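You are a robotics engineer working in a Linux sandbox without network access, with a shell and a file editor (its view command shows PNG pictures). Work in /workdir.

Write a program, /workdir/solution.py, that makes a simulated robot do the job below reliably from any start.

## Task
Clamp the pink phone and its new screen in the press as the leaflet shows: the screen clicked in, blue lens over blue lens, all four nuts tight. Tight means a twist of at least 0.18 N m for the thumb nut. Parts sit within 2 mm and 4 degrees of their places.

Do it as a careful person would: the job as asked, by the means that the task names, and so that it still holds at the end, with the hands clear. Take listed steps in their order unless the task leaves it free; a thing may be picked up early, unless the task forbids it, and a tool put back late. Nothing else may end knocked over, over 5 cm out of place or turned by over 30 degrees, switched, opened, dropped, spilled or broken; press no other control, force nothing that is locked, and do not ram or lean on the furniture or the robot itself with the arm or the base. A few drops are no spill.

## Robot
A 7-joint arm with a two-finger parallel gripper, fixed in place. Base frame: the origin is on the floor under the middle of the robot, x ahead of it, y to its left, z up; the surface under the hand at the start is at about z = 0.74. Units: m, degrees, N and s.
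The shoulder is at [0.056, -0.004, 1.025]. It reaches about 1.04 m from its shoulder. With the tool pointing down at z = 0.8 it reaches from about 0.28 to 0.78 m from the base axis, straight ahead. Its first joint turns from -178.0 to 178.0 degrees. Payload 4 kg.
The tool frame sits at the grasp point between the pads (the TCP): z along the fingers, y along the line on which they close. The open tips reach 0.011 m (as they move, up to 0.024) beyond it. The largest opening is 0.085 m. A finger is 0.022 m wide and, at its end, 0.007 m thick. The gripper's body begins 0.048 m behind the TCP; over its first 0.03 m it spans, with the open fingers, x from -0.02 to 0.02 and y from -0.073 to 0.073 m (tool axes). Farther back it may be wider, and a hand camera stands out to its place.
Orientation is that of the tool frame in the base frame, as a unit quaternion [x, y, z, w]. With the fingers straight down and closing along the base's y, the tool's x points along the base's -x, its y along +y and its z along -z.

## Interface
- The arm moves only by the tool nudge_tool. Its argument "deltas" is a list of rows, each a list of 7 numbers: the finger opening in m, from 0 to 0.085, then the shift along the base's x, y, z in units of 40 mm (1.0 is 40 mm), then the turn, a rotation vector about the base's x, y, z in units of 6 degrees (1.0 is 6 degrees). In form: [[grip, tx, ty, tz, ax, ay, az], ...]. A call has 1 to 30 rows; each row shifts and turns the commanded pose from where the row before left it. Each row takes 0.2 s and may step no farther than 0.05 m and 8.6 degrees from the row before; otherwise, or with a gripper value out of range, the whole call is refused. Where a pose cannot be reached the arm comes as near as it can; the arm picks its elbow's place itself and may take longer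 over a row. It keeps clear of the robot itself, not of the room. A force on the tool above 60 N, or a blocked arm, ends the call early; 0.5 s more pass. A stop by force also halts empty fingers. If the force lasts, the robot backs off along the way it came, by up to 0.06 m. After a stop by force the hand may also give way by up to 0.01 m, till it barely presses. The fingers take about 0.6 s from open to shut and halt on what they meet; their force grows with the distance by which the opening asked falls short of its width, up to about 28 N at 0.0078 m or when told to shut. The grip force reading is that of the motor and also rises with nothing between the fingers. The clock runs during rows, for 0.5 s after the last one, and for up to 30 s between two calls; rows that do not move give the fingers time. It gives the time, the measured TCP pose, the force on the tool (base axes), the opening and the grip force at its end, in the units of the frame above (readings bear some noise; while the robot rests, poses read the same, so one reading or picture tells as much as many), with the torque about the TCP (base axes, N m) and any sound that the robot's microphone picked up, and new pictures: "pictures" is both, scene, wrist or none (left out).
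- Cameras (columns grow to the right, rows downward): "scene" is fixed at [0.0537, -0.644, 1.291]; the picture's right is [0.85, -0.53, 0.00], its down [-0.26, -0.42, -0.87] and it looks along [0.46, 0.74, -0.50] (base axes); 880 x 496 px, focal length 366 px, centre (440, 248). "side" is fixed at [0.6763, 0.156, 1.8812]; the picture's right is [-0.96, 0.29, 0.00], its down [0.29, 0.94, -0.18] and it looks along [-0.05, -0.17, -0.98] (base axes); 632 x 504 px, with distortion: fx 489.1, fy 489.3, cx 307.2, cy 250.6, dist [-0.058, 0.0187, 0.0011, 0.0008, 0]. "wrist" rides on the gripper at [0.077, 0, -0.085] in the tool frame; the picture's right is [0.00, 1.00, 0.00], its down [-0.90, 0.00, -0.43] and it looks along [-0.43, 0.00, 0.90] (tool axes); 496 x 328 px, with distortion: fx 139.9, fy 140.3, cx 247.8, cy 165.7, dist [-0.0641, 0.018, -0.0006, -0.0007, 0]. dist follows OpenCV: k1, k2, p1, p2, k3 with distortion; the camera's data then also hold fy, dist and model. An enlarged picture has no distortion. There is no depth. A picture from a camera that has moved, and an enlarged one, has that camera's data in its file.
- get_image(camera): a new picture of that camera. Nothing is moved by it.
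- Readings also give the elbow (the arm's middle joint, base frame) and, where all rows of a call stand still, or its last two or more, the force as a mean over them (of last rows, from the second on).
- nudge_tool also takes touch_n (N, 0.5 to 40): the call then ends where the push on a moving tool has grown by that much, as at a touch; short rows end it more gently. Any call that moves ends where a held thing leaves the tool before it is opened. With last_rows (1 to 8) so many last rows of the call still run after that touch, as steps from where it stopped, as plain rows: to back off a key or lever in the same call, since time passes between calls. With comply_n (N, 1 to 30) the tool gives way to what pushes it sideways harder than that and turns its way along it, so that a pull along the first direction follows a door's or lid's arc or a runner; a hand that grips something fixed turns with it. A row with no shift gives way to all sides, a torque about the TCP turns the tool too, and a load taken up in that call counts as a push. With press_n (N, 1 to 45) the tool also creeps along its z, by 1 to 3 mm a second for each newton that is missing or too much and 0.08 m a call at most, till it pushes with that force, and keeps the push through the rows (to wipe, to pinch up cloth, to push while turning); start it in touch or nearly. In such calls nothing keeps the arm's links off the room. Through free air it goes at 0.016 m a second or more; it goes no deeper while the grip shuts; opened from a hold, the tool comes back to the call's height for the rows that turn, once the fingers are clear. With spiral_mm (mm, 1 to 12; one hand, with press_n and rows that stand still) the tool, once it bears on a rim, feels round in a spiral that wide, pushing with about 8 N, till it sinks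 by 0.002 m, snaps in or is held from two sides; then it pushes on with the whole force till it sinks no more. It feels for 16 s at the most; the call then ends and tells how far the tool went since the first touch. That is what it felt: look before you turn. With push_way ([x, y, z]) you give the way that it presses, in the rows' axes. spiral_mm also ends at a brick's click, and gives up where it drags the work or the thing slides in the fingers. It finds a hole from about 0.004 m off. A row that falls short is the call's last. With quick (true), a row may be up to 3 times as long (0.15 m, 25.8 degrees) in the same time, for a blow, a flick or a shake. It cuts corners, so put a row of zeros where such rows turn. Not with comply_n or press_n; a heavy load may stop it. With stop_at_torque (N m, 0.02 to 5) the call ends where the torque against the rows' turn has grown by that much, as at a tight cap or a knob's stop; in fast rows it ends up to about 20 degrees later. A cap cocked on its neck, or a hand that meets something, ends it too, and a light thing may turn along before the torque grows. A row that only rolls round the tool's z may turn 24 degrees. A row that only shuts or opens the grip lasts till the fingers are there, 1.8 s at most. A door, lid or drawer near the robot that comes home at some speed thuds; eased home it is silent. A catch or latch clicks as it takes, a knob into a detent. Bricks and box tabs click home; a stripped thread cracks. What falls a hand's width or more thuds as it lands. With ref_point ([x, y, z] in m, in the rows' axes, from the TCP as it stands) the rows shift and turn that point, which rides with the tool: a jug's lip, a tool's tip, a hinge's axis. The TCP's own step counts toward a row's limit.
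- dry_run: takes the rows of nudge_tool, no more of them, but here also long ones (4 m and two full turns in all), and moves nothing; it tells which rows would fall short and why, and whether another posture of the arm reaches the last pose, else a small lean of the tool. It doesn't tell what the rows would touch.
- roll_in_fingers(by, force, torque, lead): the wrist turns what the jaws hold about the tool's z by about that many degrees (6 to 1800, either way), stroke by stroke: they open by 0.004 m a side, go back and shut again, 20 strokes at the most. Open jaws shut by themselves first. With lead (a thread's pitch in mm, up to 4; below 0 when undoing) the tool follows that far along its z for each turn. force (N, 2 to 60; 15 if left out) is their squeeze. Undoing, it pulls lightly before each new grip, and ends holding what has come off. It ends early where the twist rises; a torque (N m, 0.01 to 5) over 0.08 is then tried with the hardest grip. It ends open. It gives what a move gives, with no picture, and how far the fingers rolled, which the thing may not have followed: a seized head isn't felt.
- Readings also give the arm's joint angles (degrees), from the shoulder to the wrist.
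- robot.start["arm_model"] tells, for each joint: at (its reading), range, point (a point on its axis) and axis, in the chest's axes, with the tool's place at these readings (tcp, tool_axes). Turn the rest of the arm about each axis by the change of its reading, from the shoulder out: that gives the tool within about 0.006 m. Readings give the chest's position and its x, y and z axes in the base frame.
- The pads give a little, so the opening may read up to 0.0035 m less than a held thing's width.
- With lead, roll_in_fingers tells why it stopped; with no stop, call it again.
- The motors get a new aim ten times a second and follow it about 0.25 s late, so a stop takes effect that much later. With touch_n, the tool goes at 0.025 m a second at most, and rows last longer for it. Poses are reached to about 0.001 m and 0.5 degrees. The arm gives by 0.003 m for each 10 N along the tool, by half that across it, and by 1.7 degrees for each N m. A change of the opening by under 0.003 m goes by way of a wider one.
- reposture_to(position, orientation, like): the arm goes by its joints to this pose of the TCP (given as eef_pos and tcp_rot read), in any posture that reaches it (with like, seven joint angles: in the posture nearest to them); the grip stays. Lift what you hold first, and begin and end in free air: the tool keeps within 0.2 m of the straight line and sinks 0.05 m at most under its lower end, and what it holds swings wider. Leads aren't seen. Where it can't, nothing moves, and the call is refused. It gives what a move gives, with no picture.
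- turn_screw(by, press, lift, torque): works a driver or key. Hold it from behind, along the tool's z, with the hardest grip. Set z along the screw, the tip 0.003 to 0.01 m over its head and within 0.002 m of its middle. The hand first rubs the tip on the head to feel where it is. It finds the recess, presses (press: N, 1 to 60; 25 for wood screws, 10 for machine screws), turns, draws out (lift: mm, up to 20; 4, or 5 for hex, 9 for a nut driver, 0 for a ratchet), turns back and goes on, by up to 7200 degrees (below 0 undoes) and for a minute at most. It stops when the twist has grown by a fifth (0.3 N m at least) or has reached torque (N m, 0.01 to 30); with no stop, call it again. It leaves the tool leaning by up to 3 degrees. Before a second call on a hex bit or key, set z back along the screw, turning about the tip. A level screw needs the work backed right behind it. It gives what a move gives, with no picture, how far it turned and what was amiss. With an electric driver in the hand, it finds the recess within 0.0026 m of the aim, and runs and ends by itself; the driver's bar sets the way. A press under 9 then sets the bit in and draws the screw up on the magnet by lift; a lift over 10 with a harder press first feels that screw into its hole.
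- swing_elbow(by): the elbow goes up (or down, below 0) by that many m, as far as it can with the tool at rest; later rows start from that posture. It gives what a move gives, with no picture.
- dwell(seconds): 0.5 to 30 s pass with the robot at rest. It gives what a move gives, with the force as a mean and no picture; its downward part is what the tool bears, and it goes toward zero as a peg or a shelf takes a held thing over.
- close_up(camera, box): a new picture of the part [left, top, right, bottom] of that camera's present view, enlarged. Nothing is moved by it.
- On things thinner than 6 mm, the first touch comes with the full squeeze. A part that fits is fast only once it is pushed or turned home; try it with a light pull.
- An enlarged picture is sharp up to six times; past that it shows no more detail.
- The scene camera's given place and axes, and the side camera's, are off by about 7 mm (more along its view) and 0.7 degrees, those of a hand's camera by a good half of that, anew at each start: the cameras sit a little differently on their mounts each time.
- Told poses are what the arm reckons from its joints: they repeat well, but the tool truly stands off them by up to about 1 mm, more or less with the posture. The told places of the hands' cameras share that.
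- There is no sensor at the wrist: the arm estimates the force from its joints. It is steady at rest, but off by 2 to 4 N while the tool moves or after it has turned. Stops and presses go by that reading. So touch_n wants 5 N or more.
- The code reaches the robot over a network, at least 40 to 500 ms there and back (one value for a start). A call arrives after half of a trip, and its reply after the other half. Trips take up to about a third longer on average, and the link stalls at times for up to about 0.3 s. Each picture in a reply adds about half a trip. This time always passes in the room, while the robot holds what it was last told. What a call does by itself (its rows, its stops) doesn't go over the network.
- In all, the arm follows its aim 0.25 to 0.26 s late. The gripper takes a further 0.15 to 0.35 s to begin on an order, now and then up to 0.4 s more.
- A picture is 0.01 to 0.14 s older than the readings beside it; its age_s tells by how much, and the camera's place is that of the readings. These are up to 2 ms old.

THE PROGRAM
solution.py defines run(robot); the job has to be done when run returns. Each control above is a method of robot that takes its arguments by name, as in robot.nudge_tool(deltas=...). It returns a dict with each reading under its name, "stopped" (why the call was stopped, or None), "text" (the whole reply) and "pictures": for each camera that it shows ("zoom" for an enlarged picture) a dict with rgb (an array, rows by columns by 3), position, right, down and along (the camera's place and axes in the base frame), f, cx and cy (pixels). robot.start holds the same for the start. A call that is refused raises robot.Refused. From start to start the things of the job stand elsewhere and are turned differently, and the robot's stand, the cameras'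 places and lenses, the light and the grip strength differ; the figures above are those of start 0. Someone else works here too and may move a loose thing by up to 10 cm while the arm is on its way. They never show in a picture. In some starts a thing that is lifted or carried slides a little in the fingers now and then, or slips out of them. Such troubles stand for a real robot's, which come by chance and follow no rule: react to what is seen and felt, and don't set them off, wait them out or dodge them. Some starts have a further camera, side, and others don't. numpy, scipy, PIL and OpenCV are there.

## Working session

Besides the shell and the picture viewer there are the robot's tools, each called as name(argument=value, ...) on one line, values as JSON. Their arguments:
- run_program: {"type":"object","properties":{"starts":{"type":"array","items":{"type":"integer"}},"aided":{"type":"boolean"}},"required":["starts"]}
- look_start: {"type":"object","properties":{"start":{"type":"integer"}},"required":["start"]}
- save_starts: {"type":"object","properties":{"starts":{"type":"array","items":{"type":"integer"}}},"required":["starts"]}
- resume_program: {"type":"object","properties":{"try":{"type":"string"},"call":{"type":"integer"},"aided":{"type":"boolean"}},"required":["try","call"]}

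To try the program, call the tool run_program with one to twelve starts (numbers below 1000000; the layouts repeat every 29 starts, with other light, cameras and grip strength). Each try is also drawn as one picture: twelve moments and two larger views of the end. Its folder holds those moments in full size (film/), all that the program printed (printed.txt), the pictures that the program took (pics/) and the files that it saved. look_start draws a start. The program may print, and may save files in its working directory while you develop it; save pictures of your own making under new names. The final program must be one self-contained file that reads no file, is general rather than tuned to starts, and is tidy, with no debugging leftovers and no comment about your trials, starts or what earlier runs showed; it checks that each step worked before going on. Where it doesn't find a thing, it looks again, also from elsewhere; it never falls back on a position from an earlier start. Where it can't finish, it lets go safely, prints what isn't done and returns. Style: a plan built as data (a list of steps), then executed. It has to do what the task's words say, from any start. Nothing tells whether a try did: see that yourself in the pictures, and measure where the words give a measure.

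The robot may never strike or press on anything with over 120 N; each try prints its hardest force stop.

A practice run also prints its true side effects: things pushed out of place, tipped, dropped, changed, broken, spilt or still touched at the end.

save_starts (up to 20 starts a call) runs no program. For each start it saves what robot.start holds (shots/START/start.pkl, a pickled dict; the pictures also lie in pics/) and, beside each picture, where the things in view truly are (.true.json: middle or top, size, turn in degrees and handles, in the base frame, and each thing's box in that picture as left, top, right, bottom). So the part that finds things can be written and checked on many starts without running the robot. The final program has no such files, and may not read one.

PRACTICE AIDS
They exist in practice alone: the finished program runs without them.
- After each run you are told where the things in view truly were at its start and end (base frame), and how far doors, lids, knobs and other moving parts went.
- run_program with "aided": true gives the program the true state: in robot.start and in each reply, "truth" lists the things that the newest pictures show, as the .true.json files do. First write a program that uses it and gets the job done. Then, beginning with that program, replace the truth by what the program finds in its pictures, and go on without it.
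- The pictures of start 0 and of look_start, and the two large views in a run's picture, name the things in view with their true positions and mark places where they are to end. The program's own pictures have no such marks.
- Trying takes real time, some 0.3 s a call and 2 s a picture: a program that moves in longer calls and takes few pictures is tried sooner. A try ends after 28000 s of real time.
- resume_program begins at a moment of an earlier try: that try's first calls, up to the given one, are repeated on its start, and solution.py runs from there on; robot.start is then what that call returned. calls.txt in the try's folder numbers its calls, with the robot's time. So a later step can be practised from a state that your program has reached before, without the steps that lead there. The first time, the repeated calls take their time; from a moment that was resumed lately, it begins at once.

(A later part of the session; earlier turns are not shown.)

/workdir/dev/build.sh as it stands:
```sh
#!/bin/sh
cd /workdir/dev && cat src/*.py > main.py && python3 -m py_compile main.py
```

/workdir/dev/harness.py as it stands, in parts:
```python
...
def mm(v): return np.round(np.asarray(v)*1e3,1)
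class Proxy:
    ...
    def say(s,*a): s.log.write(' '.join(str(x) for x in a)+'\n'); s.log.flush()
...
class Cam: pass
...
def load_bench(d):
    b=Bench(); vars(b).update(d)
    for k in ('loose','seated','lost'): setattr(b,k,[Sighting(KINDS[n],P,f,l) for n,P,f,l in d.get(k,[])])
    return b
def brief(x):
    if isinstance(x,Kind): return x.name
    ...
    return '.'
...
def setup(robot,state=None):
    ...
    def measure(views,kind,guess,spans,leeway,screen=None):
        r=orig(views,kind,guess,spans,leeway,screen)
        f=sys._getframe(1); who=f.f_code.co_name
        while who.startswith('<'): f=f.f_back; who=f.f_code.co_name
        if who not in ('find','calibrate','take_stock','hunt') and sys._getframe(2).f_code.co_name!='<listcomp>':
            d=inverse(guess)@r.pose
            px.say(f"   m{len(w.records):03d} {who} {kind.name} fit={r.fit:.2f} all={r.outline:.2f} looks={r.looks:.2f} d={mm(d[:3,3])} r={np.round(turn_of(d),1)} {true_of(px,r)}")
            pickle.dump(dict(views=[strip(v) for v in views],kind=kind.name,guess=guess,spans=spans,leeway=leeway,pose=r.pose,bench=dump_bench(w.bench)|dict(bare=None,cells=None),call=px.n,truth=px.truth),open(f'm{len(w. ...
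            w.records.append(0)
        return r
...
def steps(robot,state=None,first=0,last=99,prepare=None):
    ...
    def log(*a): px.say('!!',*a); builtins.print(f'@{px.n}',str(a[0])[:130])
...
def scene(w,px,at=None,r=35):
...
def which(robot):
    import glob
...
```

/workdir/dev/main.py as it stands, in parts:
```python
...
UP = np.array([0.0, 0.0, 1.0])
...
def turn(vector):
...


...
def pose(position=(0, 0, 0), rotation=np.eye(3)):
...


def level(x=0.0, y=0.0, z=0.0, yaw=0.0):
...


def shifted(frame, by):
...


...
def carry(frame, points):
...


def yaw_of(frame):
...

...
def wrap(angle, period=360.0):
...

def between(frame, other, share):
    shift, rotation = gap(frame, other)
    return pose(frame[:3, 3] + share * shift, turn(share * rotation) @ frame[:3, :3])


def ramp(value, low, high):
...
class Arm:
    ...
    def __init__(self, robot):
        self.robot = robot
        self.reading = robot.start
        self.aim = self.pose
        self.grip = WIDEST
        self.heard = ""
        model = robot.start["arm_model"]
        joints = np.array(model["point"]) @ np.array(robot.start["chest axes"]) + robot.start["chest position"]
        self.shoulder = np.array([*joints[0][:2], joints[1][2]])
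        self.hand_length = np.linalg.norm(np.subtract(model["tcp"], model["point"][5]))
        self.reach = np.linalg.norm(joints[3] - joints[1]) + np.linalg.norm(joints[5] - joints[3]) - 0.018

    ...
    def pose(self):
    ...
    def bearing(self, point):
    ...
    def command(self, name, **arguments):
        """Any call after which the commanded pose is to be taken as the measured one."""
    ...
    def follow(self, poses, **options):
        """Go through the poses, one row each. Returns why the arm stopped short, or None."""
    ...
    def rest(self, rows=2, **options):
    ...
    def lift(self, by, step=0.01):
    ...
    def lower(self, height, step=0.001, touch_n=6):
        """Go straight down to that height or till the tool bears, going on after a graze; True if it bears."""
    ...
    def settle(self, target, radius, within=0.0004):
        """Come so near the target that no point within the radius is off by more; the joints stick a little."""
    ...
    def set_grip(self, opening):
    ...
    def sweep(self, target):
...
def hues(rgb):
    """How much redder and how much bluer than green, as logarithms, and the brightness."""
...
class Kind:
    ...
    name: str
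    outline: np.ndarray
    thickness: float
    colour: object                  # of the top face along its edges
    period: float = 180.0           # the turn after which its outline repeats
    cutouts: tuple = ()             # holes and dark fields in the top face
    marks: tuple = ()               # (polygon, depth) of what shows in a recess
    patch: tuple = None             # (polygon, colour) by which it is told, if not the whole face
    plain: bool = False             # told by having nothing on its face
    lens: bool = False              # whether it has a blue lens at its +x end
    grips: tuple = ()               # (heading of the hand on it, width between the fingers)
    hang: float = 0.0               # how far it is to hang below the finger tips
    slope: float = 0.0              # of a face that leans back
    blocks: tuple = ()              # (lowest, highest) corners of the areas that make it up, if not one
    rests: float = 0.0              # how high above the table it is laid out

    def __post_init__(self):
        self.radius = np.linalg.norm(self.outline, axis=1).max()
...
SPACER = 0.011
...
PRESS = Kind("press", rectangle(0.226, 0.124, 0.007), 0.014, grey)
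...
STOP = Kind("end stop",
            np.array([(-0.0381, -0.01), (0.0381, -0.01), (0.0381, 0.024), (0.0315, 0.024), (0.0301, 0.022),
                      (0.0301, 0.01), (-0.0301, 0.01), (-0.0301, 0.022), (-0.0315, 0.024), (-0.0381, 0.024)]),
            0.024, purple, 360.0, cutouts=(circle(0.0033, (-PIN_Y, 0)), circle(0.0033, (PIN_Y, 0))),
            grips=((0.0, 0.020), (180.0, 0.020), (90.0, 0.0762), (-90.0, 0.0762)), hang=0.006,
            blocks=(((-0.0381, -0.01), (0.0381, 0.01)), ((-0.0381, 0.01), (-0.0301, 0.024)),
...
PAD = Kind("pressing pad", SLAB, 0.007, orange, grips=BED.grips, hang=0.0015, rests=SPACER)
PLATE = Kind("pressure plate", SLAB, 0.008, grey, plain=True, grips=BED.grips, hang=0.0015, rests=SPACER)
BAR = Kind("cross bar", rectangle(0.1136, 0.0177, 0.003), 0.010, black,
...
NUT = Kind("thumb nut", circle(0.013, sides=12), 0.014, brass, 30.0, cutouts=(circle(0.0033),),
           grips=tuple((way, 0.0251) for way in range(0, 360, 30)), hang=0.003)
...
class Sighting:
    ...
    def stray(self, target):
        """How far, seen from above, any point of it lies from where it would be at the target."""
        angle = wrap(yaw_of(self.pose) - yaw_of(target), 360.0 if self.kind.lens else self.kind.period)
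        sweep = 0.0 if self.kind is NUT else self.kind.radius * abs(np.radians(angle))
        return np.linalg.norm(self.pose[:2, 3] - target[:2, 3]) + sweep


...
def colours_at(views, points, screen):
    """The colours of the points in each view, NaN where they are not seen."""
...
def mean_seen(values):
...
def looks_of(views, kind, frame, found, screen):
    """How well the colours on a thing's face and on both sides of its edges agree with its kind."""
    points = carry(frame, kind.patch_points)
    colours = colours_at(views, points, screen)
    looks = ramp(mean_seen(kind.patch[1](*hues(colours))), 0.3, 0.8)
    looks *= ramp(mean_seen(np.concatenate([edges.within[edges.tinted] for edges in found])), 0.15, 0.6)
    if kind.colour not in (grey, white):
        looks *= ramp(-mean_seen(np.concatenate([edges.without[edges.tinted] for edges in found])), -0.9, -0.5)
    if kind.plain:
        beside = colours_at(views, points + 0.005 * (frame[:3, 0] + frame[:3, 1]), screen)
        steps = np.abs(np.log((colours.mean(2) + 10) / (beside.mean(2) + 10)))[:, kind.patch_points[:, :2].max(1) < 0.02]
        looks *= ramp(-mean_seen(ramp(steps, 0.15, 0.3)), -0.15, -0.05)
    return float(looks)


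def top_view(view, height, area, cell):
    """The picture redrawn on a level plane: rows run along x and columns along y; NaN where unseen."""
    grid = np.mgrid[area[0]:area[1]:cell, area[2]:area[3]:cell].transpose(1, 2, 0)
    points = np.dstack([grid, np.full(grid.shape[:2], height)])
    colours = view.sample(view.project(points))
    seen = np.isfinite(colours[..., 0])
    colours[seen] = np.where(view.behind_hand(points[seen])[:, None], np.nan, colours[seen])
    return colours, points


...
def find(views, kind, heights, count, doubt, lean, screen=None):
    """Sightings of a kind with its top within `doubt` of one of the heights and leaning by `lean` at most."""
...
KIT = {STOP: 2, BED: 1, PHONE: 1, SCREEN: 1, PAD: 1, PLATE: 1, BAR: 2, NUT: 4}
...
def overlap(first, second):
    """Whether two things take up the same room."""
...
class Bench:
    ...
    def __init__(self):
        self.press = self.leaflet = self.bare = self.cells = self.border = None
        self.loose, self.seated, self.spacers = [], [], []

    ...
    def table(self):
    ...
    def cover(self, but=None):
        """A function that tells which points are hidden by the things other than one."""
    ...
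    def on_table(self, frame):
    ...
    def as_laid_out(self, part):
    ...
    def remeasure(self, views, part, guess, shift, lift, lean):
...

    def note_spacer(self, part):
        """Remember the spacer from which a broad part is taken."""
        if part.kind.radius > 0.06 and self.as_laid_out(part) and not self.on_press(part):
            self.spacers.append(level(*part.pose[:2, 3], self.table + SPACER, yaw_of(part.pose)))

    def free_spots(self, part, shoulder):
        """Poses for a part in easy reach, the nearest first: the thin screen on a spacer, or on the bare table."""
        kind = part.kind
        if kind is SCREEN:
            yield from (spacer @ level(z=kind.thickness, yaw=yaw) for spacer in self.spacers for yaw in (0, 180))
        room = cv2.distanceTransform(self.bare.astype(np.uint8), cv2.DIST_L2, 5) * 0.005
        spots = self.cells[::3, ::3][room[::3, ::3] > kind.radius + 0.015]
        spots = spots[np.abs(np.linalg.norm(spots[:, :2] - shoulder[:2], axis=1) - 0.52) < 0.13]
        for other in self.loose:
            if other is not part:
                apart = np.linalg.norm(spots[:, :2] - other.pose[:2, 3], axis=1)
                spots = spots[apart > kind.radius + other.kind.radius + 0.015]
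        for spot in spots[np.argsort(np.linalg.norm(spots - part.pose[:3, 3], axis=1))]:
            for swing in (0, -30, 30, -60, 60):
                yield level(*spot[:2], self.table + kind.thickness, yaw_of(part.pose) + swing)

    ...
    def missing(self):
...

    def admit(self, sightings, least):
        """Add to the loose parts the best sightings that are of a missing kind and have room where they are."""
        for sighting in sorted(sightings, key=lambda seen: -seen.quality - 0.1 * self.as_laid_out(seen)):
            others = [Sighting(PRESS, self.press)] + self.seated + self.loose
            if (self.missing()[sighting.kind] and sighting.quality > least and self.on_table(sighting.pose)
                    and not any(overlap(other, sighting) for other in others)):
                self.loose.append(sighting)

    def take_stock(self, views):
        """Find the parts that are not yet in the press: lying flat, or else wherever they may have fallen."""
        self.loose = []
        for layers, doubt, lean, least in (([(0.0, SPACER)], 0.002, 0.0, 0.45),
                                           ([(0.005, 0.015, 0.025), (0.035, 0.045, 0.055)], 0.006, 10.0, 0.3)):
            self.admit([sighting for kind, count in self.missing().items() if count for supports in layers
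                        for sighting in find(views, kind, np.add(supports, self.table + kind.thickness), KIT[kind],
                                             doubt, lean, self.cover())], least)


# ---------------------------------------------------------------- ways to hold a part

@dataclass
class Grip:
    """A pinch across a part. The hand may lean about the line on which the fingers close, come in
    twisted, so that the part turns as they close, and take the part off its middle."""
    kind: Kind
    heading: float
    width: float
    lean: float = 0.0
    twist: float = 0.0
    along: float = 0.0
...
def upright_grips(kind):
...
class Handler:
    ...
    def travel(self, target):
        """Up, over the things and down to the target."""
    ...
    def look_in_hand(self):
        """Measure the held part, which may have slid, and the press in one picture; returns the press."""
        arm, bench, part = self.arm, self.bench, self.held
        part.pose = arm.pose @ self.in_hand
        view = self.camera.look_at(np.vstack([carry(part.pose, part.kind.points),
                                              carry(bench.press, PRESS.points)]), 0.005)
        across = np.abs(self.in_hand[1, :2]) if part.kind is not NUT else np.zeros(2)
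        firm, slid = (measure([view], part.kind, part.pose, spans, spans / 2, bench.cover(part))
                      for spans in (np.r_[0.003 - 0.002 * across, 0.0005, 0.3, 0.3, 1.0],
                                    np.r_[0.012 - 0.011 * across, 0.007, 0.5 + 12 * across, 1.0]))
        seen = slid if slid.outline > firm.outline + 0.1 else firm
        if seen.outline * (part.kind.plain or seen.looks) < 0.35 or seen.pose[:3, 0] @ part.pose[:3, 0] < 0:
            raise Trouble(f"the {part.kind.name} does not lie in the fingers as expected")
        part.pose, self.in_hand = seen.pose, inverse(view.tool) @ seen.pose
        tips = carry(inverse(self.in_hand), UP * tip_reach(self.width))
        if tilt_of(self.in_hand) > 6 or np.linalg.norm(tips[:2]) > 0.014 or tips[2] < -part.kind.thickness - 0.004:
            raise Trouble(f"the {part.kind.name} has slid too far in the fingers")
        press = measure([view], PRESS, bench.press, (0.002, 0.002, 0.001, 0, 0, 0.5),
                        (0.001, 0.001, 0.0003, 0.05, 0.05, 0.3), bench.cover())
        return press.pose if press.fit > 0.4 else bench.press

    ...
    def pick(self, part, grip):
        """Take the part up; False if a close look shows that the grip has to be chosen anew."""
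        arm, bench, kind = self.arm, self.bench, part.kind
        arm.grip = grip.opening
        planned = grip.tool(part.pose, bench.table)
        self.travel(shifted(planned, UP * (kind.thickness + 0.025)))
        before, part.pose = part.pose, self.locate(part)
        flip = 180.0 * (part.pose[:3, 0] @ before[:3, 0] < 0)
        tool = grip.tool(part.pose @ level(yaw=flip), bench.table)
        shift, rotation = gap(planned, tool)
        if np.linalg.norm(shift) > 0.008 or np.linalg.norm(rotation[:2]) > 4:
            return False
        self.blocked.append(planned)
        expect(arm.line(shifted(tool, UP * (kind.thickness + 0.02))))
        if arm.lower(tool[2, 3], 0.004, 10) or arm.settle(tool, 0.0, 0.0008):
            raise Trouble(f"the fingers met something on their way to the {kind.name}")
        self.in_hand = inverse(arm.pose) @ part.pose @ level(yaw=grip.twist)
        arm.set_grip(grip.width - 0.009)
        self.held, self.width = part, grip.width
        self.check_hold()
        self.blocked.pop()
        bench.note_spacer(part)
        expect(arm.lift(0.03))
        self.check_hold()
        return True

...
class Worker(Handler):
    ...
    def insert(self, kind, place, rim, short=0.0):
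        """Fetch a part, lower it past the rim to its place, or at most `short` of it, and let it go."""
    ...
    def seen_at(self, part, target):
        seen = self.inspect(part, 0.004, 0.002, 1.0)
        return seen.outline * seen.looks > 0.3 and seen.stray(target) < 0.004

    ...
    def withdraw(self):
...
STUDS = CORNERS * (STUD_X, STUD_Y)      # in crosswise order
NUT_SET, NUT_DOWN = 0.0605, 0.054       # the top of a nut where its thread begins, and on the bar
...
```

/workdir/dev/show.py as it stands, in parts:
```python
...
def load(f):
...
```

```bash
cd /workdir/dev; cat > edit.py <<'E'
def path(f): return '/workdir/dev/src/'+f+('' if f.endswith('.py') else '.py')
def sub(f,a,b):
    f=path(f); s=open(f).read(); assert s.count(a)==1,(f,a,s.count(a)); open(f,'w').write(s.replace(a,b))
def swap(f,start,end,new):
    f=path(f); s=open(f).read(); a=s.index(start); b=s.index(end,a) if end else len(s); open(f,'w').write(s[:a]+new+s[b:])
E
python - <<'E'
from edit import *
sub('50_fit','''    points = carry(frame, kind.patch_points)
    colours = colours_at(views, points, screen)
    looks = ramp(mean_seen(kind.patch[1](*hues(colours))), 0.3, 0.8)
''','''    colours = colours_at(views, carry(frame, kind.patch_points), screen)
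    looks = ramp(mean_seen(kind.patch[1](*hues(colours))), 0.3, 0.8)
''')
swap('50_fit','    if kind.plain:','def top_view','''    return float(looks)


def plainness(views, part, screen):
    """From 0 for a face with a pattern on it to 1 for a blank one."""
    points = part.kind.patch_points[part.kind.patch_points[:, :2].max(1) < 0.02]
    here, beside = (np.log(colours_at(views, carry(part.pose, points + (step, step, 0)), screen).mean(2) + 10)
                    for step in (0.0, 0.005))
    return ramp(-mean_seen(ramp(np.abs(here - beside), 0.15, 0.3)), -0.15, -0.05)


''')
sub('40_kinds','''    plain: bool = False             # told by having nothing on its face
''','')
sub('40_kinds','grey, plain=True, ','grey, ')
sub('70_work','seen.outline * (part.kind.plain or seen.looks)','seen.outline * seen.looks')
sub('60_bench','self.loose, self.seated, self.spacers = [], [], []','self.loose, self.seated, self.lost, self.spacers = [], [], [], []')
swap('60_bench','    def note_spacer','    def free_spots','')
sub('70_work','''        bench.note_spacer(part)
''','')
swap('60_bench','    def admit',None,'''    def admit(self, sightings, least):
        """Add to the loose parts the best sightings that are of a missing kind and have room where they are."""
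        for seen in sorted(sightings, key=lambda seen: -seen.quality - 0.1 * self.as_laid_out(seen)):
            others = [Sighting(PRESS, self.press)] + self.seated + self.loose
            if (self.missing()[seen.kind] and seen.quality > least and self.on_table(seen.pose)
                    and not any(overlap(other, seen) or (other.kind is seen.kind and apart(other.pose, seen.pose) < 0.02)
                                for other in others)):
                self.loose.append(seen)

    def search(self, views, kind, supports, doubt, lean):
        """Sightings of a kind that rests that high above the table."""
        sightings = find(views, kind, np.add(supports, self.table + kind.thickness), KIT[kind], doubt, lean, self.cover())
        for seen in sightings if kind is PLATE else ():     # it is as grey as the boards and their spacers
            seen.looks *= plainness(views, seen, self.cover())
            seen.looks *= 0.4 if any(apart(spacer, seen.pose) < 0.05 for spacer in self.spacers) else 1.0
        return sightings

    def take_stock(self, views):
        """Find the parts that are not yet in the press: as last seen, lying flat, or wherever they may have fallen."""
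        known, self.loose = self.loose + self.lost, []
        self.admit([self.remeasure(views, part, part.pose, 0.006, 0.002, 0.3) for part in known], 0.6)
        for layers, doubt, lean, least in (([(0.0, SPACER)], 0.002, 0.0, 0.45),
                                           ([(0.005, 0.015, 0.025), (0.035, 0.045, 0.055)], 0.006, 10.0, 0.3)):
            self.admit([seen for kind, count in self.missing().items() if count for supports in layers
                        for seen in self.search(views, kind, supports, doubt, lean)], least)
        self.lost = [part for part in known if self.missing()[part.kind]]
        self.spacers = self.spacers or [level(*part.pose[:2, 3], self.table + SPACER, yaw_of(part.pose))
                                        for part in self.loose if part.kind.radius > 0.06 and self.as_laid_out(part)]
''')
sub('10_geom','''def between(''','''def apart(frame, other):
    """The distance between two poses, seen from above."""
    return np.linalg.norm(frame[:2, 3] - other[:2, 3])


def between(''')
sub('50_fit','return np.linalg.norm(self.pose[:2, 3] - target[:2, 3]) + sweep','return apart(self.pose, target) + sweep')
sub('60_bench','''                apart = np.linalg.norm(spots[:, :2] - other.pose[:2, 3], axis=1)
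                spots = spots[apart > kind.radius + other.kind.radius + 0.015]''','''                away = np.linalg.norm(spots[:, :2] - other.pose[:2, 3], axis=1)
                spots = spots[away > kind.radius + other.kind.radius + 0.015]''')
sub('60_bench','''            yield from (spacer @ level(z=kind.thickness, yaw=yaw) for spacer in self.spacers for yaw in (0, 180))''',
'''            yield from (spacer @ level(z=kind.thickness, yaw=yaw) for spacer in self.spacers for yaw in (0, 180)
                        if all(other is part or apart(other.pose, spacer) > 0.06 for other in self.loose))''')
sub('20_arm','''        self.aim = self.pose
        return self.reading
''','''        self.aim = self.pose
        self.heard += str(self.reading.get("heard", ""))
        return self.reading
''')
E
python - <<'E'
s=open('/workdir/dev/harness.py').read()
s=s.replace(" and sys._getframe(2).f_code.co_name!='<listcomp>'"," and sys._getframe(2).f_code.co_name!='take_stock'")
open('/workdir/dev/harness.py','w').write(s)
E
./build.sh; python - <<'E'
import sys; sys.path.insert(0,'/workdir/dev')
from harness import *
for f in ['022_start2/stock1','022_start7/stock1','022_start10/stock1','022_start13/stock1','022_start13/stock4','022_start8/stock7']:
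    d=pickle.load(open(f'/workdir/runs/{f}.pkl','rb'))
    for v in d['views']: v.rgb=v.rgb.astype(np.float32)
    b=load_bench(d['bench']); t=time.time(); b.take_stock(d['views']); print(f,round(time.time()-t),[k.name for k,c in b.missing().items() if c])
    print('   ',*[brief(p) for p in b.loose if p.kind in (PLATE,STOP)])
E
```

```text
022_start2/stock1 1 []
    <pressure plate [640.  170.  783.4] yaw -89.9 tilt 0.1 q 0.98*1.00>
022_start7/stock1 1 []
    <pressure plate [642.  170.8 784.7] yaw -90.2 tilt 0.4 q 0.98*1.00>
022_start10/stock1 1 []
    <pressure plate [640.9 169.9 783.9] yaw -90.4 tilt 0.1 q 0.87*1.00>
022_start13/stock1 6 []
    <end stop [881.9 454.6 764.7] yaw 104.7 tilt 0.0 q 0.98*1.00> <pressure plate [ 631.  -171.   759.4] yaw 91.1 tilt 0.0 q 0.94*1.00> <end stop [ 811.8 -386.9  764.8] yaw -86.9 tilt 0.0 q 0.98*1.00>
022_start13/stock4 4 []
    <pressure plate [ 631.1 -170.9  758.9] yaw 91.0 tilt 0.0 q 0.76*1.00>
022_start8/stock7 3 []
    <pressure plate [722.5 406.9 758.9] yaw 96.7 tilt 0.0 q 0.64*1.00>
```

```bash
cd /workdir; cat > solution.py <<'E'
import sys
sys.path.insert(0,'/workdir/dev')
from harness import *
def over(w,px,k):
    arm,bench=w.arm,w.bench
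    target=bench.press@level(*STUDS[k],NUT_DOWN)
    nut=min((p for p in bench.seated if p.kind is NUT),key=lambda p:p.stray(target))
    grip=upright_grips(NUT)[0]
    tool=level(*target[:2,3],nut.pose[2,3],arm.bearing(target[:3,3])+60)@grip.hold
    arm.grip=grip.opening
    w.travel(shifted(tool,UP*0.018))
    if arm.lower(tool[2,3],0.003,10) or arm.settle(tool,0.0,0.0008): px.say('!! met something')
    return nut,target,grip
def leave(w,grip):
    arm=w.arm; arm.lift(0.02); arm.aim=arm.pose
def rundown(w,px,k,total):
    arm=w.arm; nut,target,grip=over(w,px,k); done=0
    for _ in range(8):
        r=arm.command('roll_in_fingers',by=min(720,total-done),lead=1.0,torque=0.08); done+=r['fingers rolled']
        px.say(f"   ROLL {k} {r['fingers rolled']} {r['stopped']} {arm.heard}"); arm.heard=''
        if total-done<6: break
        arm.set_grip(grip.opening)
        tool=level(*target[:2,3],target[2,3]+0.0052-done/360e3,arm.bearing(target[:3,3])+60)@grip.hold
        arm.sweep(tool); arm.settle(tool,0.0,0.0008)
    arm.set_grip(grip.opening); leave(w,grip)
    nut.pose=shifted(target,UP*(0.0052-done/360e3)); return done
def twist(w,px,k,by):
    arm=w.arm; nut,target,grip=over(w,px,k); h=[arm.heard]; arm.heard=''
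    T=lambda: arm.reading['torque'][2]
    ta=T(); arm.set_grip(0.0); t0=T(); y0=yaw_of(arm.pose); h.append(arm.heard); arm.heard=''; wd=arm.opening
    goal=shifted(pose(arm.aim[:3,3],turn(-UP*by)@arm.aim[:3,:3]),-UP*by/360e3)
    n=int(np.ceil(by/3)); st=arm.follow([between(arm.aim,goal,(i+1)/n) for i in range(n)]); t1=T(); arm.rest(2); t1b=T(); y1=yaw_of(arm.pose); F=arm.reading['contact_force']
    h.append(arm.heard); arm.heard=''; wd1=arm.opening
    arm.set_grip(grip.opening); t2=T(); y2=yaw_of(arm.pose); h.append(arm.heard); arm.heard=''
    leave(w,grip); nut.pose=shifted(nut.pose,-UP*by/360e3)
    px.say(f"   TW {k} {by} h={mm(nut.pose[2,3]-target[2,3])} T {ta:.2f} {t0:.2f} {t1:.2f} {t1b:.2f} {t2:.2f} net {t1b-t2:.3f} yaw {wrap(y0-y1):.1f} {wrap(y1-y2):.2f} w {wd*1e3:.1f} {wd1*1e3:.1f} F {F} {st or ''} {'|'.join(h)}")
    return t1b-t2
def run(robot):
    n=which(robot)
    w,px=steps(robot,last=13)
    if sum(p.kind is NUT for p in w.bench.seated)<4: return
    px.say('== nuts, heard so far',w.arm.heard); w.arm.heard=''
    step={2:20,3:30,7:45,10:20,12:30,14:60,5:90,6:15}.get(n,30)
    for k in range(4): rundown(w,px,k,1620)
    todo=[0,1,2,3]; net={}
    for rnd in range(int(720/step)):
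        for k in list(todo):
            net[k]=twist(w,px,k,step)
        if min(abs(v) for v in net.values())>0.36 or max(abs(v) for v in net.values())>0.6: break
    for k in range(4):
        nut,target,grip=over(w,px,k)
        r=w.arm.command('roll_in_fingers',by=30,lead=1.0,torque=0.2); px.say(f"   ROLL {k} {r['fingers rolled']} {r['stopped']} {w.arm.heard}"); w.arm.heard=''
        w.arm.set_grip(grip.opening); leave(w,grip)
    w.withdraw(); w.arm.command('dwell',seconds=5); px.say('END',w.arm.heard); scene(w,px,r=45)
E
```

```text
(no output)
```

run_program(starts=[2,3,5,6,7,10,12,14], aided=true)

```text
start 2: the program ran to its end; ended at 3306 s after 2179 calls; force stops 0; side effects: none; picture: runs/023_start2/film.png
truly, at the start (base frame, m): end stop middle [0.386, -0.019, 0.752], turned 19.0 degrees; end stop middle [0.767, 0.48, 0.752], turned 119.0 degrees; silicone bed middle [0.475, 0.424, 0.754], turned -90.0 degrees; pink phone body middle [0.563, 0.423, 0.755], turned -90.0 degrees; pressing pad middle [0.548, -0.087, 0.754], turned -95.0 degrees; pressure plate middle [0.636, -0.095, 0.755], turned -95.0 degrees; cross bar middle [0.701, -0.101, 0.756], turned -95.0 degrees; cross bar middle [0.749, -0.105, 0.756], turned -95.0 degrees; white phone screen middle [0.651, 0.423, 0.752], turned -90.0 degrees; thumb nut middle [0.555, 0.206, 0.747], turned 125.0 degrees; thumb nut middle [0.405, 0.129, 0.747], turned 162.0 degrees; thumb nut middle [0.753, 0.141, 0.747], turned -50.0 degrees; thumb nut middle [0.461, 0.211, 0.747], turned 96.0 degrees; phone parts board middle [0.563, 0.423, 0.745], turned -90.0 degrees
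truly, at the end (base frame, m): end stop middle [0.64, 0.098, 0.766], turned -90.0 degrees; end stop middle [0.64, 0.242, 0.766], turned 90.0 degrees; silicone bed middle [0.64, 0.169, 0.756], turned -90.0 degrees; pink phone body middle [0.639, 0.169, 0.763], turned -90.0 degrees; pressing pad middle [0.639, 0.17, 0.771], turned 90.0 degrees; pressure plate middle [0.64, 0.171, 0.779], turned 90.0 degrees; cross bar middle [0.639, 0.134, 0.788], turned -1.0 degrees; cross bar middle [0.639, 0.206, 0.788], turned 0.0 degrees; white phone screen middle [0.639, 0.169, 0.767], turned -90.0 degrees; thumb nut middle [0.593, 0.134, 0.8], turned -10.0 degrees; thumb nut middle [0.687, 0.134, 0.8], turned -7.0 degrees; thumb nut middle [0.687, 0.206, 0.8], turned 35.0 degrees; thumb nut middle [0.593, 0.206, 0.8], turned -49.0 degrees; press parts board middle [0.636, -0.095, 0.745], turned -95.0 degrees; screen press leaflet middle [0.889, 0.17, 0.873], turned -90.0 degrees
DONE
real 791s cpu 42s

start 3: the program ran to its end; ended at 2950 s after 1619 calls; force stops 0; side effects: none; picture: runs/023_start3/film.png
truly, at the start (base frame, m): end stop middle [0.541, -0.467, 0.752], turned -5.0 degrees; end stop middle [0.904, 0.267, 0.752], turned 155.0 degrees; silicone bed middle [0.542, 0.193, 0.754], turned -91.0 degrees; pink phone body middle [0.63, 0.191, 0.755], turned -91.0 degrees; pressing pad middle [0.514, -0.279, 0.754], turned -92.0 degrees; pressure plate middle [0.602, -0.283, 0.755], turned -92.0 degrees; cross bar middle [0.668, -0.285, 0.756], turned -92.0 degrees; cross bar middle [0.716, -0.287, 0.756], turned -92.0 degrees; white phone screen middle [0.718, 0.189, 0.752], turned -91.0 degrees; thumb nut middle [0.461, -0.125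, 0.747], turned -109.0 degrees; thumb nut middle [0.727, -0.148, 0.747], turned 108.0 degrees; thumb nut middle [0.446, 0.204, 0.747], turned -177.0 degrees; thumb nut middle [0.523, -0.068, 0.747], turned 131.0 degrees; phone parts board middle [0.63, 0.191, 0.745], turned -91.0 degrees
truly, at the end (base frame, m): end stop middle [0.64, -0.102, 0.766], turned -90.0 degrees; end stop middle [0.641, 0.042, 0.766], turned 91.0 degrees; silicone bed middle [0.641, -0.03, 0.756], turned 90.0 degrees; pink phone body middle [0.641, -0.03, 0.763], turned -90.0 degrees; pressing pad middle [0.641, -0.03, 0.771], turned -90.0 degrees; pressure plate middle [0.641, -0.031, 0.779], turned -90.0 degrees; cross bar middle [0.641, -0.066, 0.788], turned 0.0 degrees; cross bar middle [0.641, 0.006, 0.788], turned 0.0 degrees; white phone screen middle [0.641, -0.03, 0.767], turned -90.0 degrees; thumb nut middle [0.687, -0.066, 0.8], turned 95.0 degrees; thumb nut middle [0.687, 0.006, 0.8], turned -52.0 degrees; thumb nut middle [0.593, 0.006, 0.8], turned 10.0 degrees; thumb nut middle [0.593, -0.066, 0.8], turned -33.0 degrees; phone parts board middle [0.63, 0.191, 0.745], turned -91.0 degrees; screen press leaflet middle [0.887, -0.048, 0.873], turned -90.0 degrees; press parts board middle [0.602, -0.283, 0.745], turned -92.0 degrees
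DONE
real 784s cpu 41s

start 5: the program ran to its end; ended at 1075 s after 625 calls; force stops 0; side effects: press plate is still touched; picture: runs/023_start5/film.png
truly, at the start (base frame, m): end stop middle [0.684, -0.318, 0.752], turned -7.0 degrees; end stop middle [0.863, 0.437, 0.752], turned 143.0 degrees; silicone bed middle [0.529, 0.364, 0.754], turned -86.0 degrees; pink phone body middle [0.617, 0.371, 0.755], turned -86.0 degrees; pressing pad middle [0.499, -0.146, 0.754], turned -78.0 degrees; pressure plate middle [0.585, -0.127, 0.755], turned -78.0 degrees; cross bar middle [0.65, -0.114, 0.756], turned -78.0 degrees; cross bar middle [0.697, -0.104, 0.756], turned -78.0 degrees; white phone screen middle [0.705, 0.377, 0.752], turned -86.0 degrees; thumb nut middle [0.435, 0.026, 0.747], turned -86.0 degrees; thumb nut middle [0.457, 0.129, 0.747], turned 80.0 degrees; thumb nut middle [0.412, 0.139, 0.747], turned 3.0 degrees; thumb nut middle [0.746, 0.182, 0.747], turned -15.0 degrees; phone parts board middle [0.617, 0.371, 0.745], turned -86.0 degrees; press parts board middle [0.585, -0.127, 0.745], turned -78.0 degrees; screen press leaflet middle [0.882, 0.103, 0.873], turned -90.0 degrees
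truly, at the end (base frame, m): end stop middle [0.64, 0.048, 0.766], turned -89.0 degrees; end stop middle [0.64, 0.192, 0.766], turned 90.0 degrees; silicone bed middle [0.64, 0.121, 0.757], turned -90.0 degrees; pink phone body middle [0.64, 0.12, 0.764], turned -90.0 degrees; pressing pad middle [0.639, 0.125, 0.777], turned 91.0 degrees; pressure plate middle [0.639, 0.12, 0.788], turned 90.0 degrees; cross bar middle [0.65, -0.114, 0.756], turned -78.0 degrees; cross bar middle [0.697, -0.104, 0.756], turned -78.0 degrees; white phone screen middle [0.64, 0.12, 0.768], turned -90.0 degrees; thumb nut middle [0.435, 0.026, 0.747], turned -86.0 degrees; thumb nut middle [0.457, 0.129, 0.747], turned 80.0 degrees; thumb nut middle [0.412, 0.139, 0.747], turned 3.0 degrees; thumb nut middle [0.746, 0.182, 0.747], turned -15.0 degrees; screen press leaflet middle [0.882, 0.103, 0.873], turned -90.0 degrees; phone parts board middle [0.606, 0.37, 0.745], turned -86.0 degrees; press parts board middle [0.585, -0.128, 0.745], turned -78.0 degrees
truly, parts that move: light switch rocker turns from -7 (shut) to 7 (open) degrees: 7 at the start, 7 to 7 on the way, 7 at the end
@319 lay on the plate: the pressure plate has slid too far in the fingers
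@393 lay on the plate: the pressure plate has slid too far in the fingers
@459 lay on the plate: the pressure plate is not in the fingers
@525 lay on the plate: the pressure plate is not in the fingers
@567 lay on the plate: the pressure plate is not in the fingers
@625 lay on the plate: the pressure plate has slid too far in the fingers
FAILED at 7
real 1151s cpu 62s

start 6: the program ran to its end; ended at 4794 s after 2715 calls; force stops 0; side effects: none; picture: runs/023_start6/film.png
truly, at the start (base frame, m): end stop middle [0.328, -0.077, 0.752], turned 8.0 degrees; end stop middle [0.723, 0.557, 0.752], turned -43.0 degrees; silicone bed middle [0.46, 0.34, 0.754], turned -104.0 degrees; pink phone body middle [0.545, 0.319, 0.755], turned -104.0 degrees; pressing pad middle [0.541, -0.186, 0.754], turned -96.0 degrees; pressure plate middle [0.629, -0.194, 0.755], turned -96.0 degrees; cross bar middle [0.695, -0.201, 0.756], turned -96.0 degrees; cross bar middle [0.742, -0.205, 0.756], turned -96.0 degrees; white phone screen middle [0.631, 0.298, 0.752], turned -104.0 degrees; thumb nut middle [0.532, 0.009, 0.747], turned -13.0 degrees; thumb nut middle [0.535, 0.063, 0.747], turned 139.0 degrees; thumb nut middle [0.413, 0.138, 0.747], turned -103.0 degrees; thumb nut middle [0.429, -0.132, 0.747], turned -156.0 degrees; press parts board middle [0.629, -0.194, 0.745], turned -96.0 degrees
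truly, at the end (base frame, m): end stop middle [0.64, -0.002, 0.766], turned -90.0 degrees; end stop middle [0.64, 0.142, 0.766], turned 90.0 degrees; silicone bed middle [0.64, 0.07, 0.756], turned -90.0 degrees; pink phone body middle [0.64, 0.07, 0.763], turned -90.0 degrees; pressing pad middle [0.64, 0.07, 0.772], turned 91.0 degrees; pressure plate middle [0.641, 0.071, 0.779], turned 90.0 degrees; cross bar middle [0.641, 0.034, 0.788], turned 0.0 degrees; cross bar middle [0.641, 0.106, 0.788], turned 0.0 degrees; white phone screen middle [0.64, 0.07, 0.767], turned -90.0 degrees; thumb nut middle [0.593, 0.034, 0.8], turned -156.0 degrees; thumb nut middle [0.687, 0.106, 0.8], turned 23.0 degrees; thumb nut middle [0.593, 0.106, 0.8], turned 117.0 degrees; thumb nut middle [0.687, 0.034, 0.8], turned 92.0 degrees; press parts board middle [0.629, -0.194, 0.745], turned -96.0 degrees; screen press leaflet middle [0.833, 0.163, 0.873], turned -87.0 degrees
@355 set nut 1 on its stud: the thumb nut is not in the fingers
DONE
real 874s cpu 44s

start 7: the program ran to its end; ended at 2515 s after 1336 calls; force stops 0; side effects: none; picture: runs/023_start7/film.png
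truly, at the start (base frame, m): end stop middle [0.782, -0.198, 0.752], turned 178.0 degrees; end stop middle [0.713, 0.57, 0.752], turned 2.0 degrees; silicone bed middle [0.497, 0.405, 0.754], turned -93.0 degrees; pink phone body middle [0.585, 0.4, 0.755], turned -93.0 degrees; pressing pad middle [0.484, -0.085, 0.754], turned -91.0 degrees; pressure plate middle [0.572, -0.087, 0.755], turned -91.0 degrees; cross bar middle [0.638, -0.088, 0.756], turned -91.0 degrees; cross bar middle [0.686, -0.089, 0.756], turned -91.0 degrees; white phone screen middle [0.673, 0.396, 0.752], turned -93.0 degrees; thumb nut middle [0.396, 0.085, 0.747], turned -74.0 degrees; thumb nut middle [0.519, 0.169, 0.747], turned -49.0 degrees; thumb nut middle [0.743, 0.25, 0.747], turned -103.0 degrees; thumb nut middle [0.716, 0.039, 0.747], turned -142.0 degrees; press parts board middle [0.572, -0.087, 0.745], turned -91.0 degrees
truly, at the end (base frame, m): end stop middle [0.64, 0.099, 0.766], turned -90.0 degrees; end stop middle [0.64, 0.242, 0.766], turned 90.0 degrees; silicone bed middle [0.64, 0.171, 0.756], turned -90.0 degrees; pink phone body middle [0.64, 0.171, 0.763], turned -90.0 degrees; pressing pad middle [0.64, 0.17, 0.771], turned 90.0 degrees; pressure plate middle [0.641, 0.171, 0.779], turned 90.0 degrees; cross bar middle [0.64, 0.134, 0.788], turned 0.0 degrees; cross bar middle [0.64, 0.206, 0.788], turned 0.0 degrees; white phone screen middle [0.64, 0.171, 0.767], turned -90.0 degrees; thumb nut middle [0.687, 0.134, 0.8], turned 115.0 degrees; thumb nut middle [0.593, 0.206, 0.8], turned -144.0 degrees; thumb nut middle [0.687, 0.206, 0.8], turned 170.0 degrees; thumb nut middle [0.593, 0.134, 0.8], turned 72.0 degrees; press parts board middle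 [0.572, -0.087, 0.745], turned -91.0 degrees; screen press leaflet middle [0.88, 0.168, 0.873], turned -91.0 degrees
DONE
real 829s cpu 40s

start 10: the program ran to its end; ended at 3664 s after 2176 calls; force stops 0; side effects: none; picture: runs/023_start10/film.png
truly, at the start (base frame, m): end stop middle [0.72, -0.244, 0.752], turned -80.0 degrees; end stop middle [0.747, 0.553, 0.752], turned 11.0 degrees; silicone bed middle [0.531, 0.393, 0.754], turned -88.0 degrees; pink phone body middle [0.619, 0.396, 0.755], turned -88.0 degrees; pressing pad middle [0.549, -0.071, 0.754], turned -91.0 degrees; pressure plate middle [0.637, -0.071, 0.755], turned -91.0 degrees; cross bar middle [0.703, -0.072, 0.756], turned -91.0 degrees; cross bar middle [0.751, -0.072, 0.756], turned -91.0 degrees; white phone screen middle [0.706, 0.399, 0.752], turned -88.0 degrees; thumb nut middle [0.446, 0.245, 0.747], turned -118.0 degrees; thumb nut middle [0.369, 0.333, 0.747], turned 10.0 degrees; thumb nut middle [0.438, -0.023, 0.747], turned 46.0 degrees; thumb nut middle [0.738, 0.055, 0.747], turned -75.0 degrees; phone parts board middle [0.619, 0.396, 0.745], turned -88.0 degrees
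truly, at the end (base frame, m): end stop middle [0.64, 0.098, 0.766], turned -90.0 degrees; end stop middle [0.64, 0.242, 0.766], turned 90.0 degrees; silicone bed middle [0.64, 0.169, 0.756], turned -90.0 degrees; pink phone body middle [0.639, 0.169, 0.763], turned -90.0 degrees; pressing pad middle [0.639, 0.171, 0.771], turned 90.0 degrees; pressure plate middle [0.64, 0.171, 0.779], turned 90.0 degrees; cross bar middle [0.64, 0.135, 0.788], turned 0.0 degrees; cross bar middle [0.639, 0.206, 0.788], turned -1.0 degrees; white phone screen middle [0.639, 0.169, 0.767], turned -90.0 degrees; thumb nut middle [0.593, 0.134, 0.8], turned 78.0 degrees; thumb nut middle [0.593, 0.206, 0.8], turned -167.0 degrees; thumb nut middle [0.687, 0.134, 0.8], turned -104.0 degrees; thumb nut middle [0.687, 0.206, 0.8], turned 84.0 degrees; press parts board middle [0.637, -0.071, 0.745], turned -91.0 degrees; screen press leaflet middle [0.887, 0.149, 0.873], turned -90.0 degrees
DONE
real 807s cpu 40s

start 12: the program ran to its end; ended at 3488 s after 1672 calls; force stops 0; side effects: none; picture: runs/023_start12/film.png
truly, at the start (base frame, m): end stop middle [0.679, -0.309, 0.752], turned 73.0 degrees; end stop middle [0.548, 0.476, 0.752], turned 31.0 degrees; silicone bed middle [0.548, 0.319, 0.754], turned -90.0 degrees; pink phone body middle [0.636, 0.319, 0.755], turned -90.0 degrees; pressing pad middle [0.453, -0.108, 0.754], turned -107.0 degrees; pressure plate middle [0.537, -0.134, 0.755], turned -107.0 degrees; cross bar middle [0.6, -0.154, 0.756], turned -107.0 degrees; cross bar middle [0.645, -0.168, 0.756], turned -107.0 degrees; white phone screen middle [0.724, 0.319, 0.752], turned -90.0 degrees; thumb nut middle [0.379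, 0.214, 0.747], turned -92.0 degrees; thumb nut middle [0.542, 0.089, 0.747], turned -113.0 degrees; thumb nut middle [0.749, -0.1, 0.747], turned 104.0 degrees; thumb nut middle [0.751, 0.193, 0.747], turned 105.0 degrees
truly, at the end (base frame, m): end stop middle [0.64, 0.142, 0.766], turned 90.0 degrees; end stop middle [0.64, -0.002, 0.766], turned -90.0 degrees; silicone bed middle [0.641, 0.071, 0.756], turned -90.0 degrees; pink phone body middle [0.641, 0.07, 0.763], turned -90.0 degrees; pressing pad middle [0.64, 0.07, 0.771], turned -90.0 degrees; pressure plate middle [0.641, 0.071, 0.779], turned -90.0 degrees; cross bar middle [0.641, 0.034, 0.788], turned 179.0 degrees; cross bar middle [0.64, 0.106, 0.788], turned 180.0 degrees; white phone screen middle [0.641, 0.07, 0.767], turned -90.0 degrees; thumb nut middle [0.687, 0.034, 0.8], turned 62.0 degrees; thumb nut middle [0.593, 0.106, 0.8], turned 88.0 degrees; thumb nut middle [0.593, 0.034, 0.8], turned -15.0 degrees; thumb nut middle [0.687, 0.106, 0.8], turned -7.0 degrees; press parts board middle [0.537, -0.134, 0.745], turned -107.0 degrees; screen press leaflet middle [0.889, 0.07, 0.873], turned -90.0 degrees; phone parts board middle [0.636, 0.319, 0.745], turned -90.0 degrees
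DONE
real 968s cpu 41s

start 14: the program ran to its end; ended at 2182 s after 1133 calls; force stops 0; side effects: none; picture: runs/023_start14/film.png
truly, at the start (base frame, m): end stop middle [0.617, -0.203, 0.752], turned -2.0 degrees; end stop middle [0.711, 0.571, 0.752], turned -67.0 degrees; silicone bed middle [0.475, 0.372, 0.754], turned -84.0 degrees; pink phone body middle [0.563, 0.381, 0.755], turned -84.0 degrees; pressing pad middle [0.456, -0.029, 0.754], turned -96.0 degrees; pressure plate middle [0.544, -0.039, 0.755], turned -96.0 degrees; cross bar middle [0.609, -0.047, 0.756], turned -96.0 degrees; cross bar middle [0.657, -0.052, 0.756], turned -96.0 degrees; white phone screen middle [0.65, 0.391, 0.752], turned -84.0 degrees; thumb nut middle [0.537, 0.54, 0.747], turned 156.0 degrees; thumb nut middle [0.415, 0.16, 0.747], turned 134.0 degrees; thumb nut middle [0.735, 0.189, 0.747], turned 11.0 degrees; thumb nut middle [0.728, 0.108, 0.747], turned 108.0 degrees; press parts board middle [0.544, -0.039, 0.745], turned -96.0 degrees
truly, at the end (base frame, m): end stop middle [0.64, 0.099, 0.766], turned -91.0 degrees; end stop middle [0.64, 0.242, 0.766], turned 90.0 degrees; silicone bed middle [0.64, 0.171, 0.756], turned -90.0 degrees; pink phone body middle [0.641, 0.171, 0.763], turned -90.0 degrees; pressing pad middle [0.641, 0.17, 0.772], turned -90.0 degrees; pressure plate middle [0.641, 0.171, 0.779], turned -90.0 degrees; cross bar middle [0.641, 0.134, 0.788], turned 180.0 degrees; cross bar middle [0.64, 0.207, 0.788], turned 180.0 degrees; white phone screen middle [0.641, 0.171, 0.767], turned -90.0 degrees; thumb nut middle [0.687, 0.206, 0.8], turned -6.0 degrees; thumb nut middle [0.687, 0.134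, 0.8], turned -26.0 degrees; thumb nut middle [0.593, 0.134, 0.8], turned -99.0 degrees; thumb nut middle [0.593, 0.206, 0.8], turned 65.0 degrees; press parts board middle [0.544, -0.039, 0.745], turned -96.0 degrees; screen press leaflet middle [0.878, 0.149, 0.873], turned -87.0 degrees
DONE
real 819s cpu 41s
```

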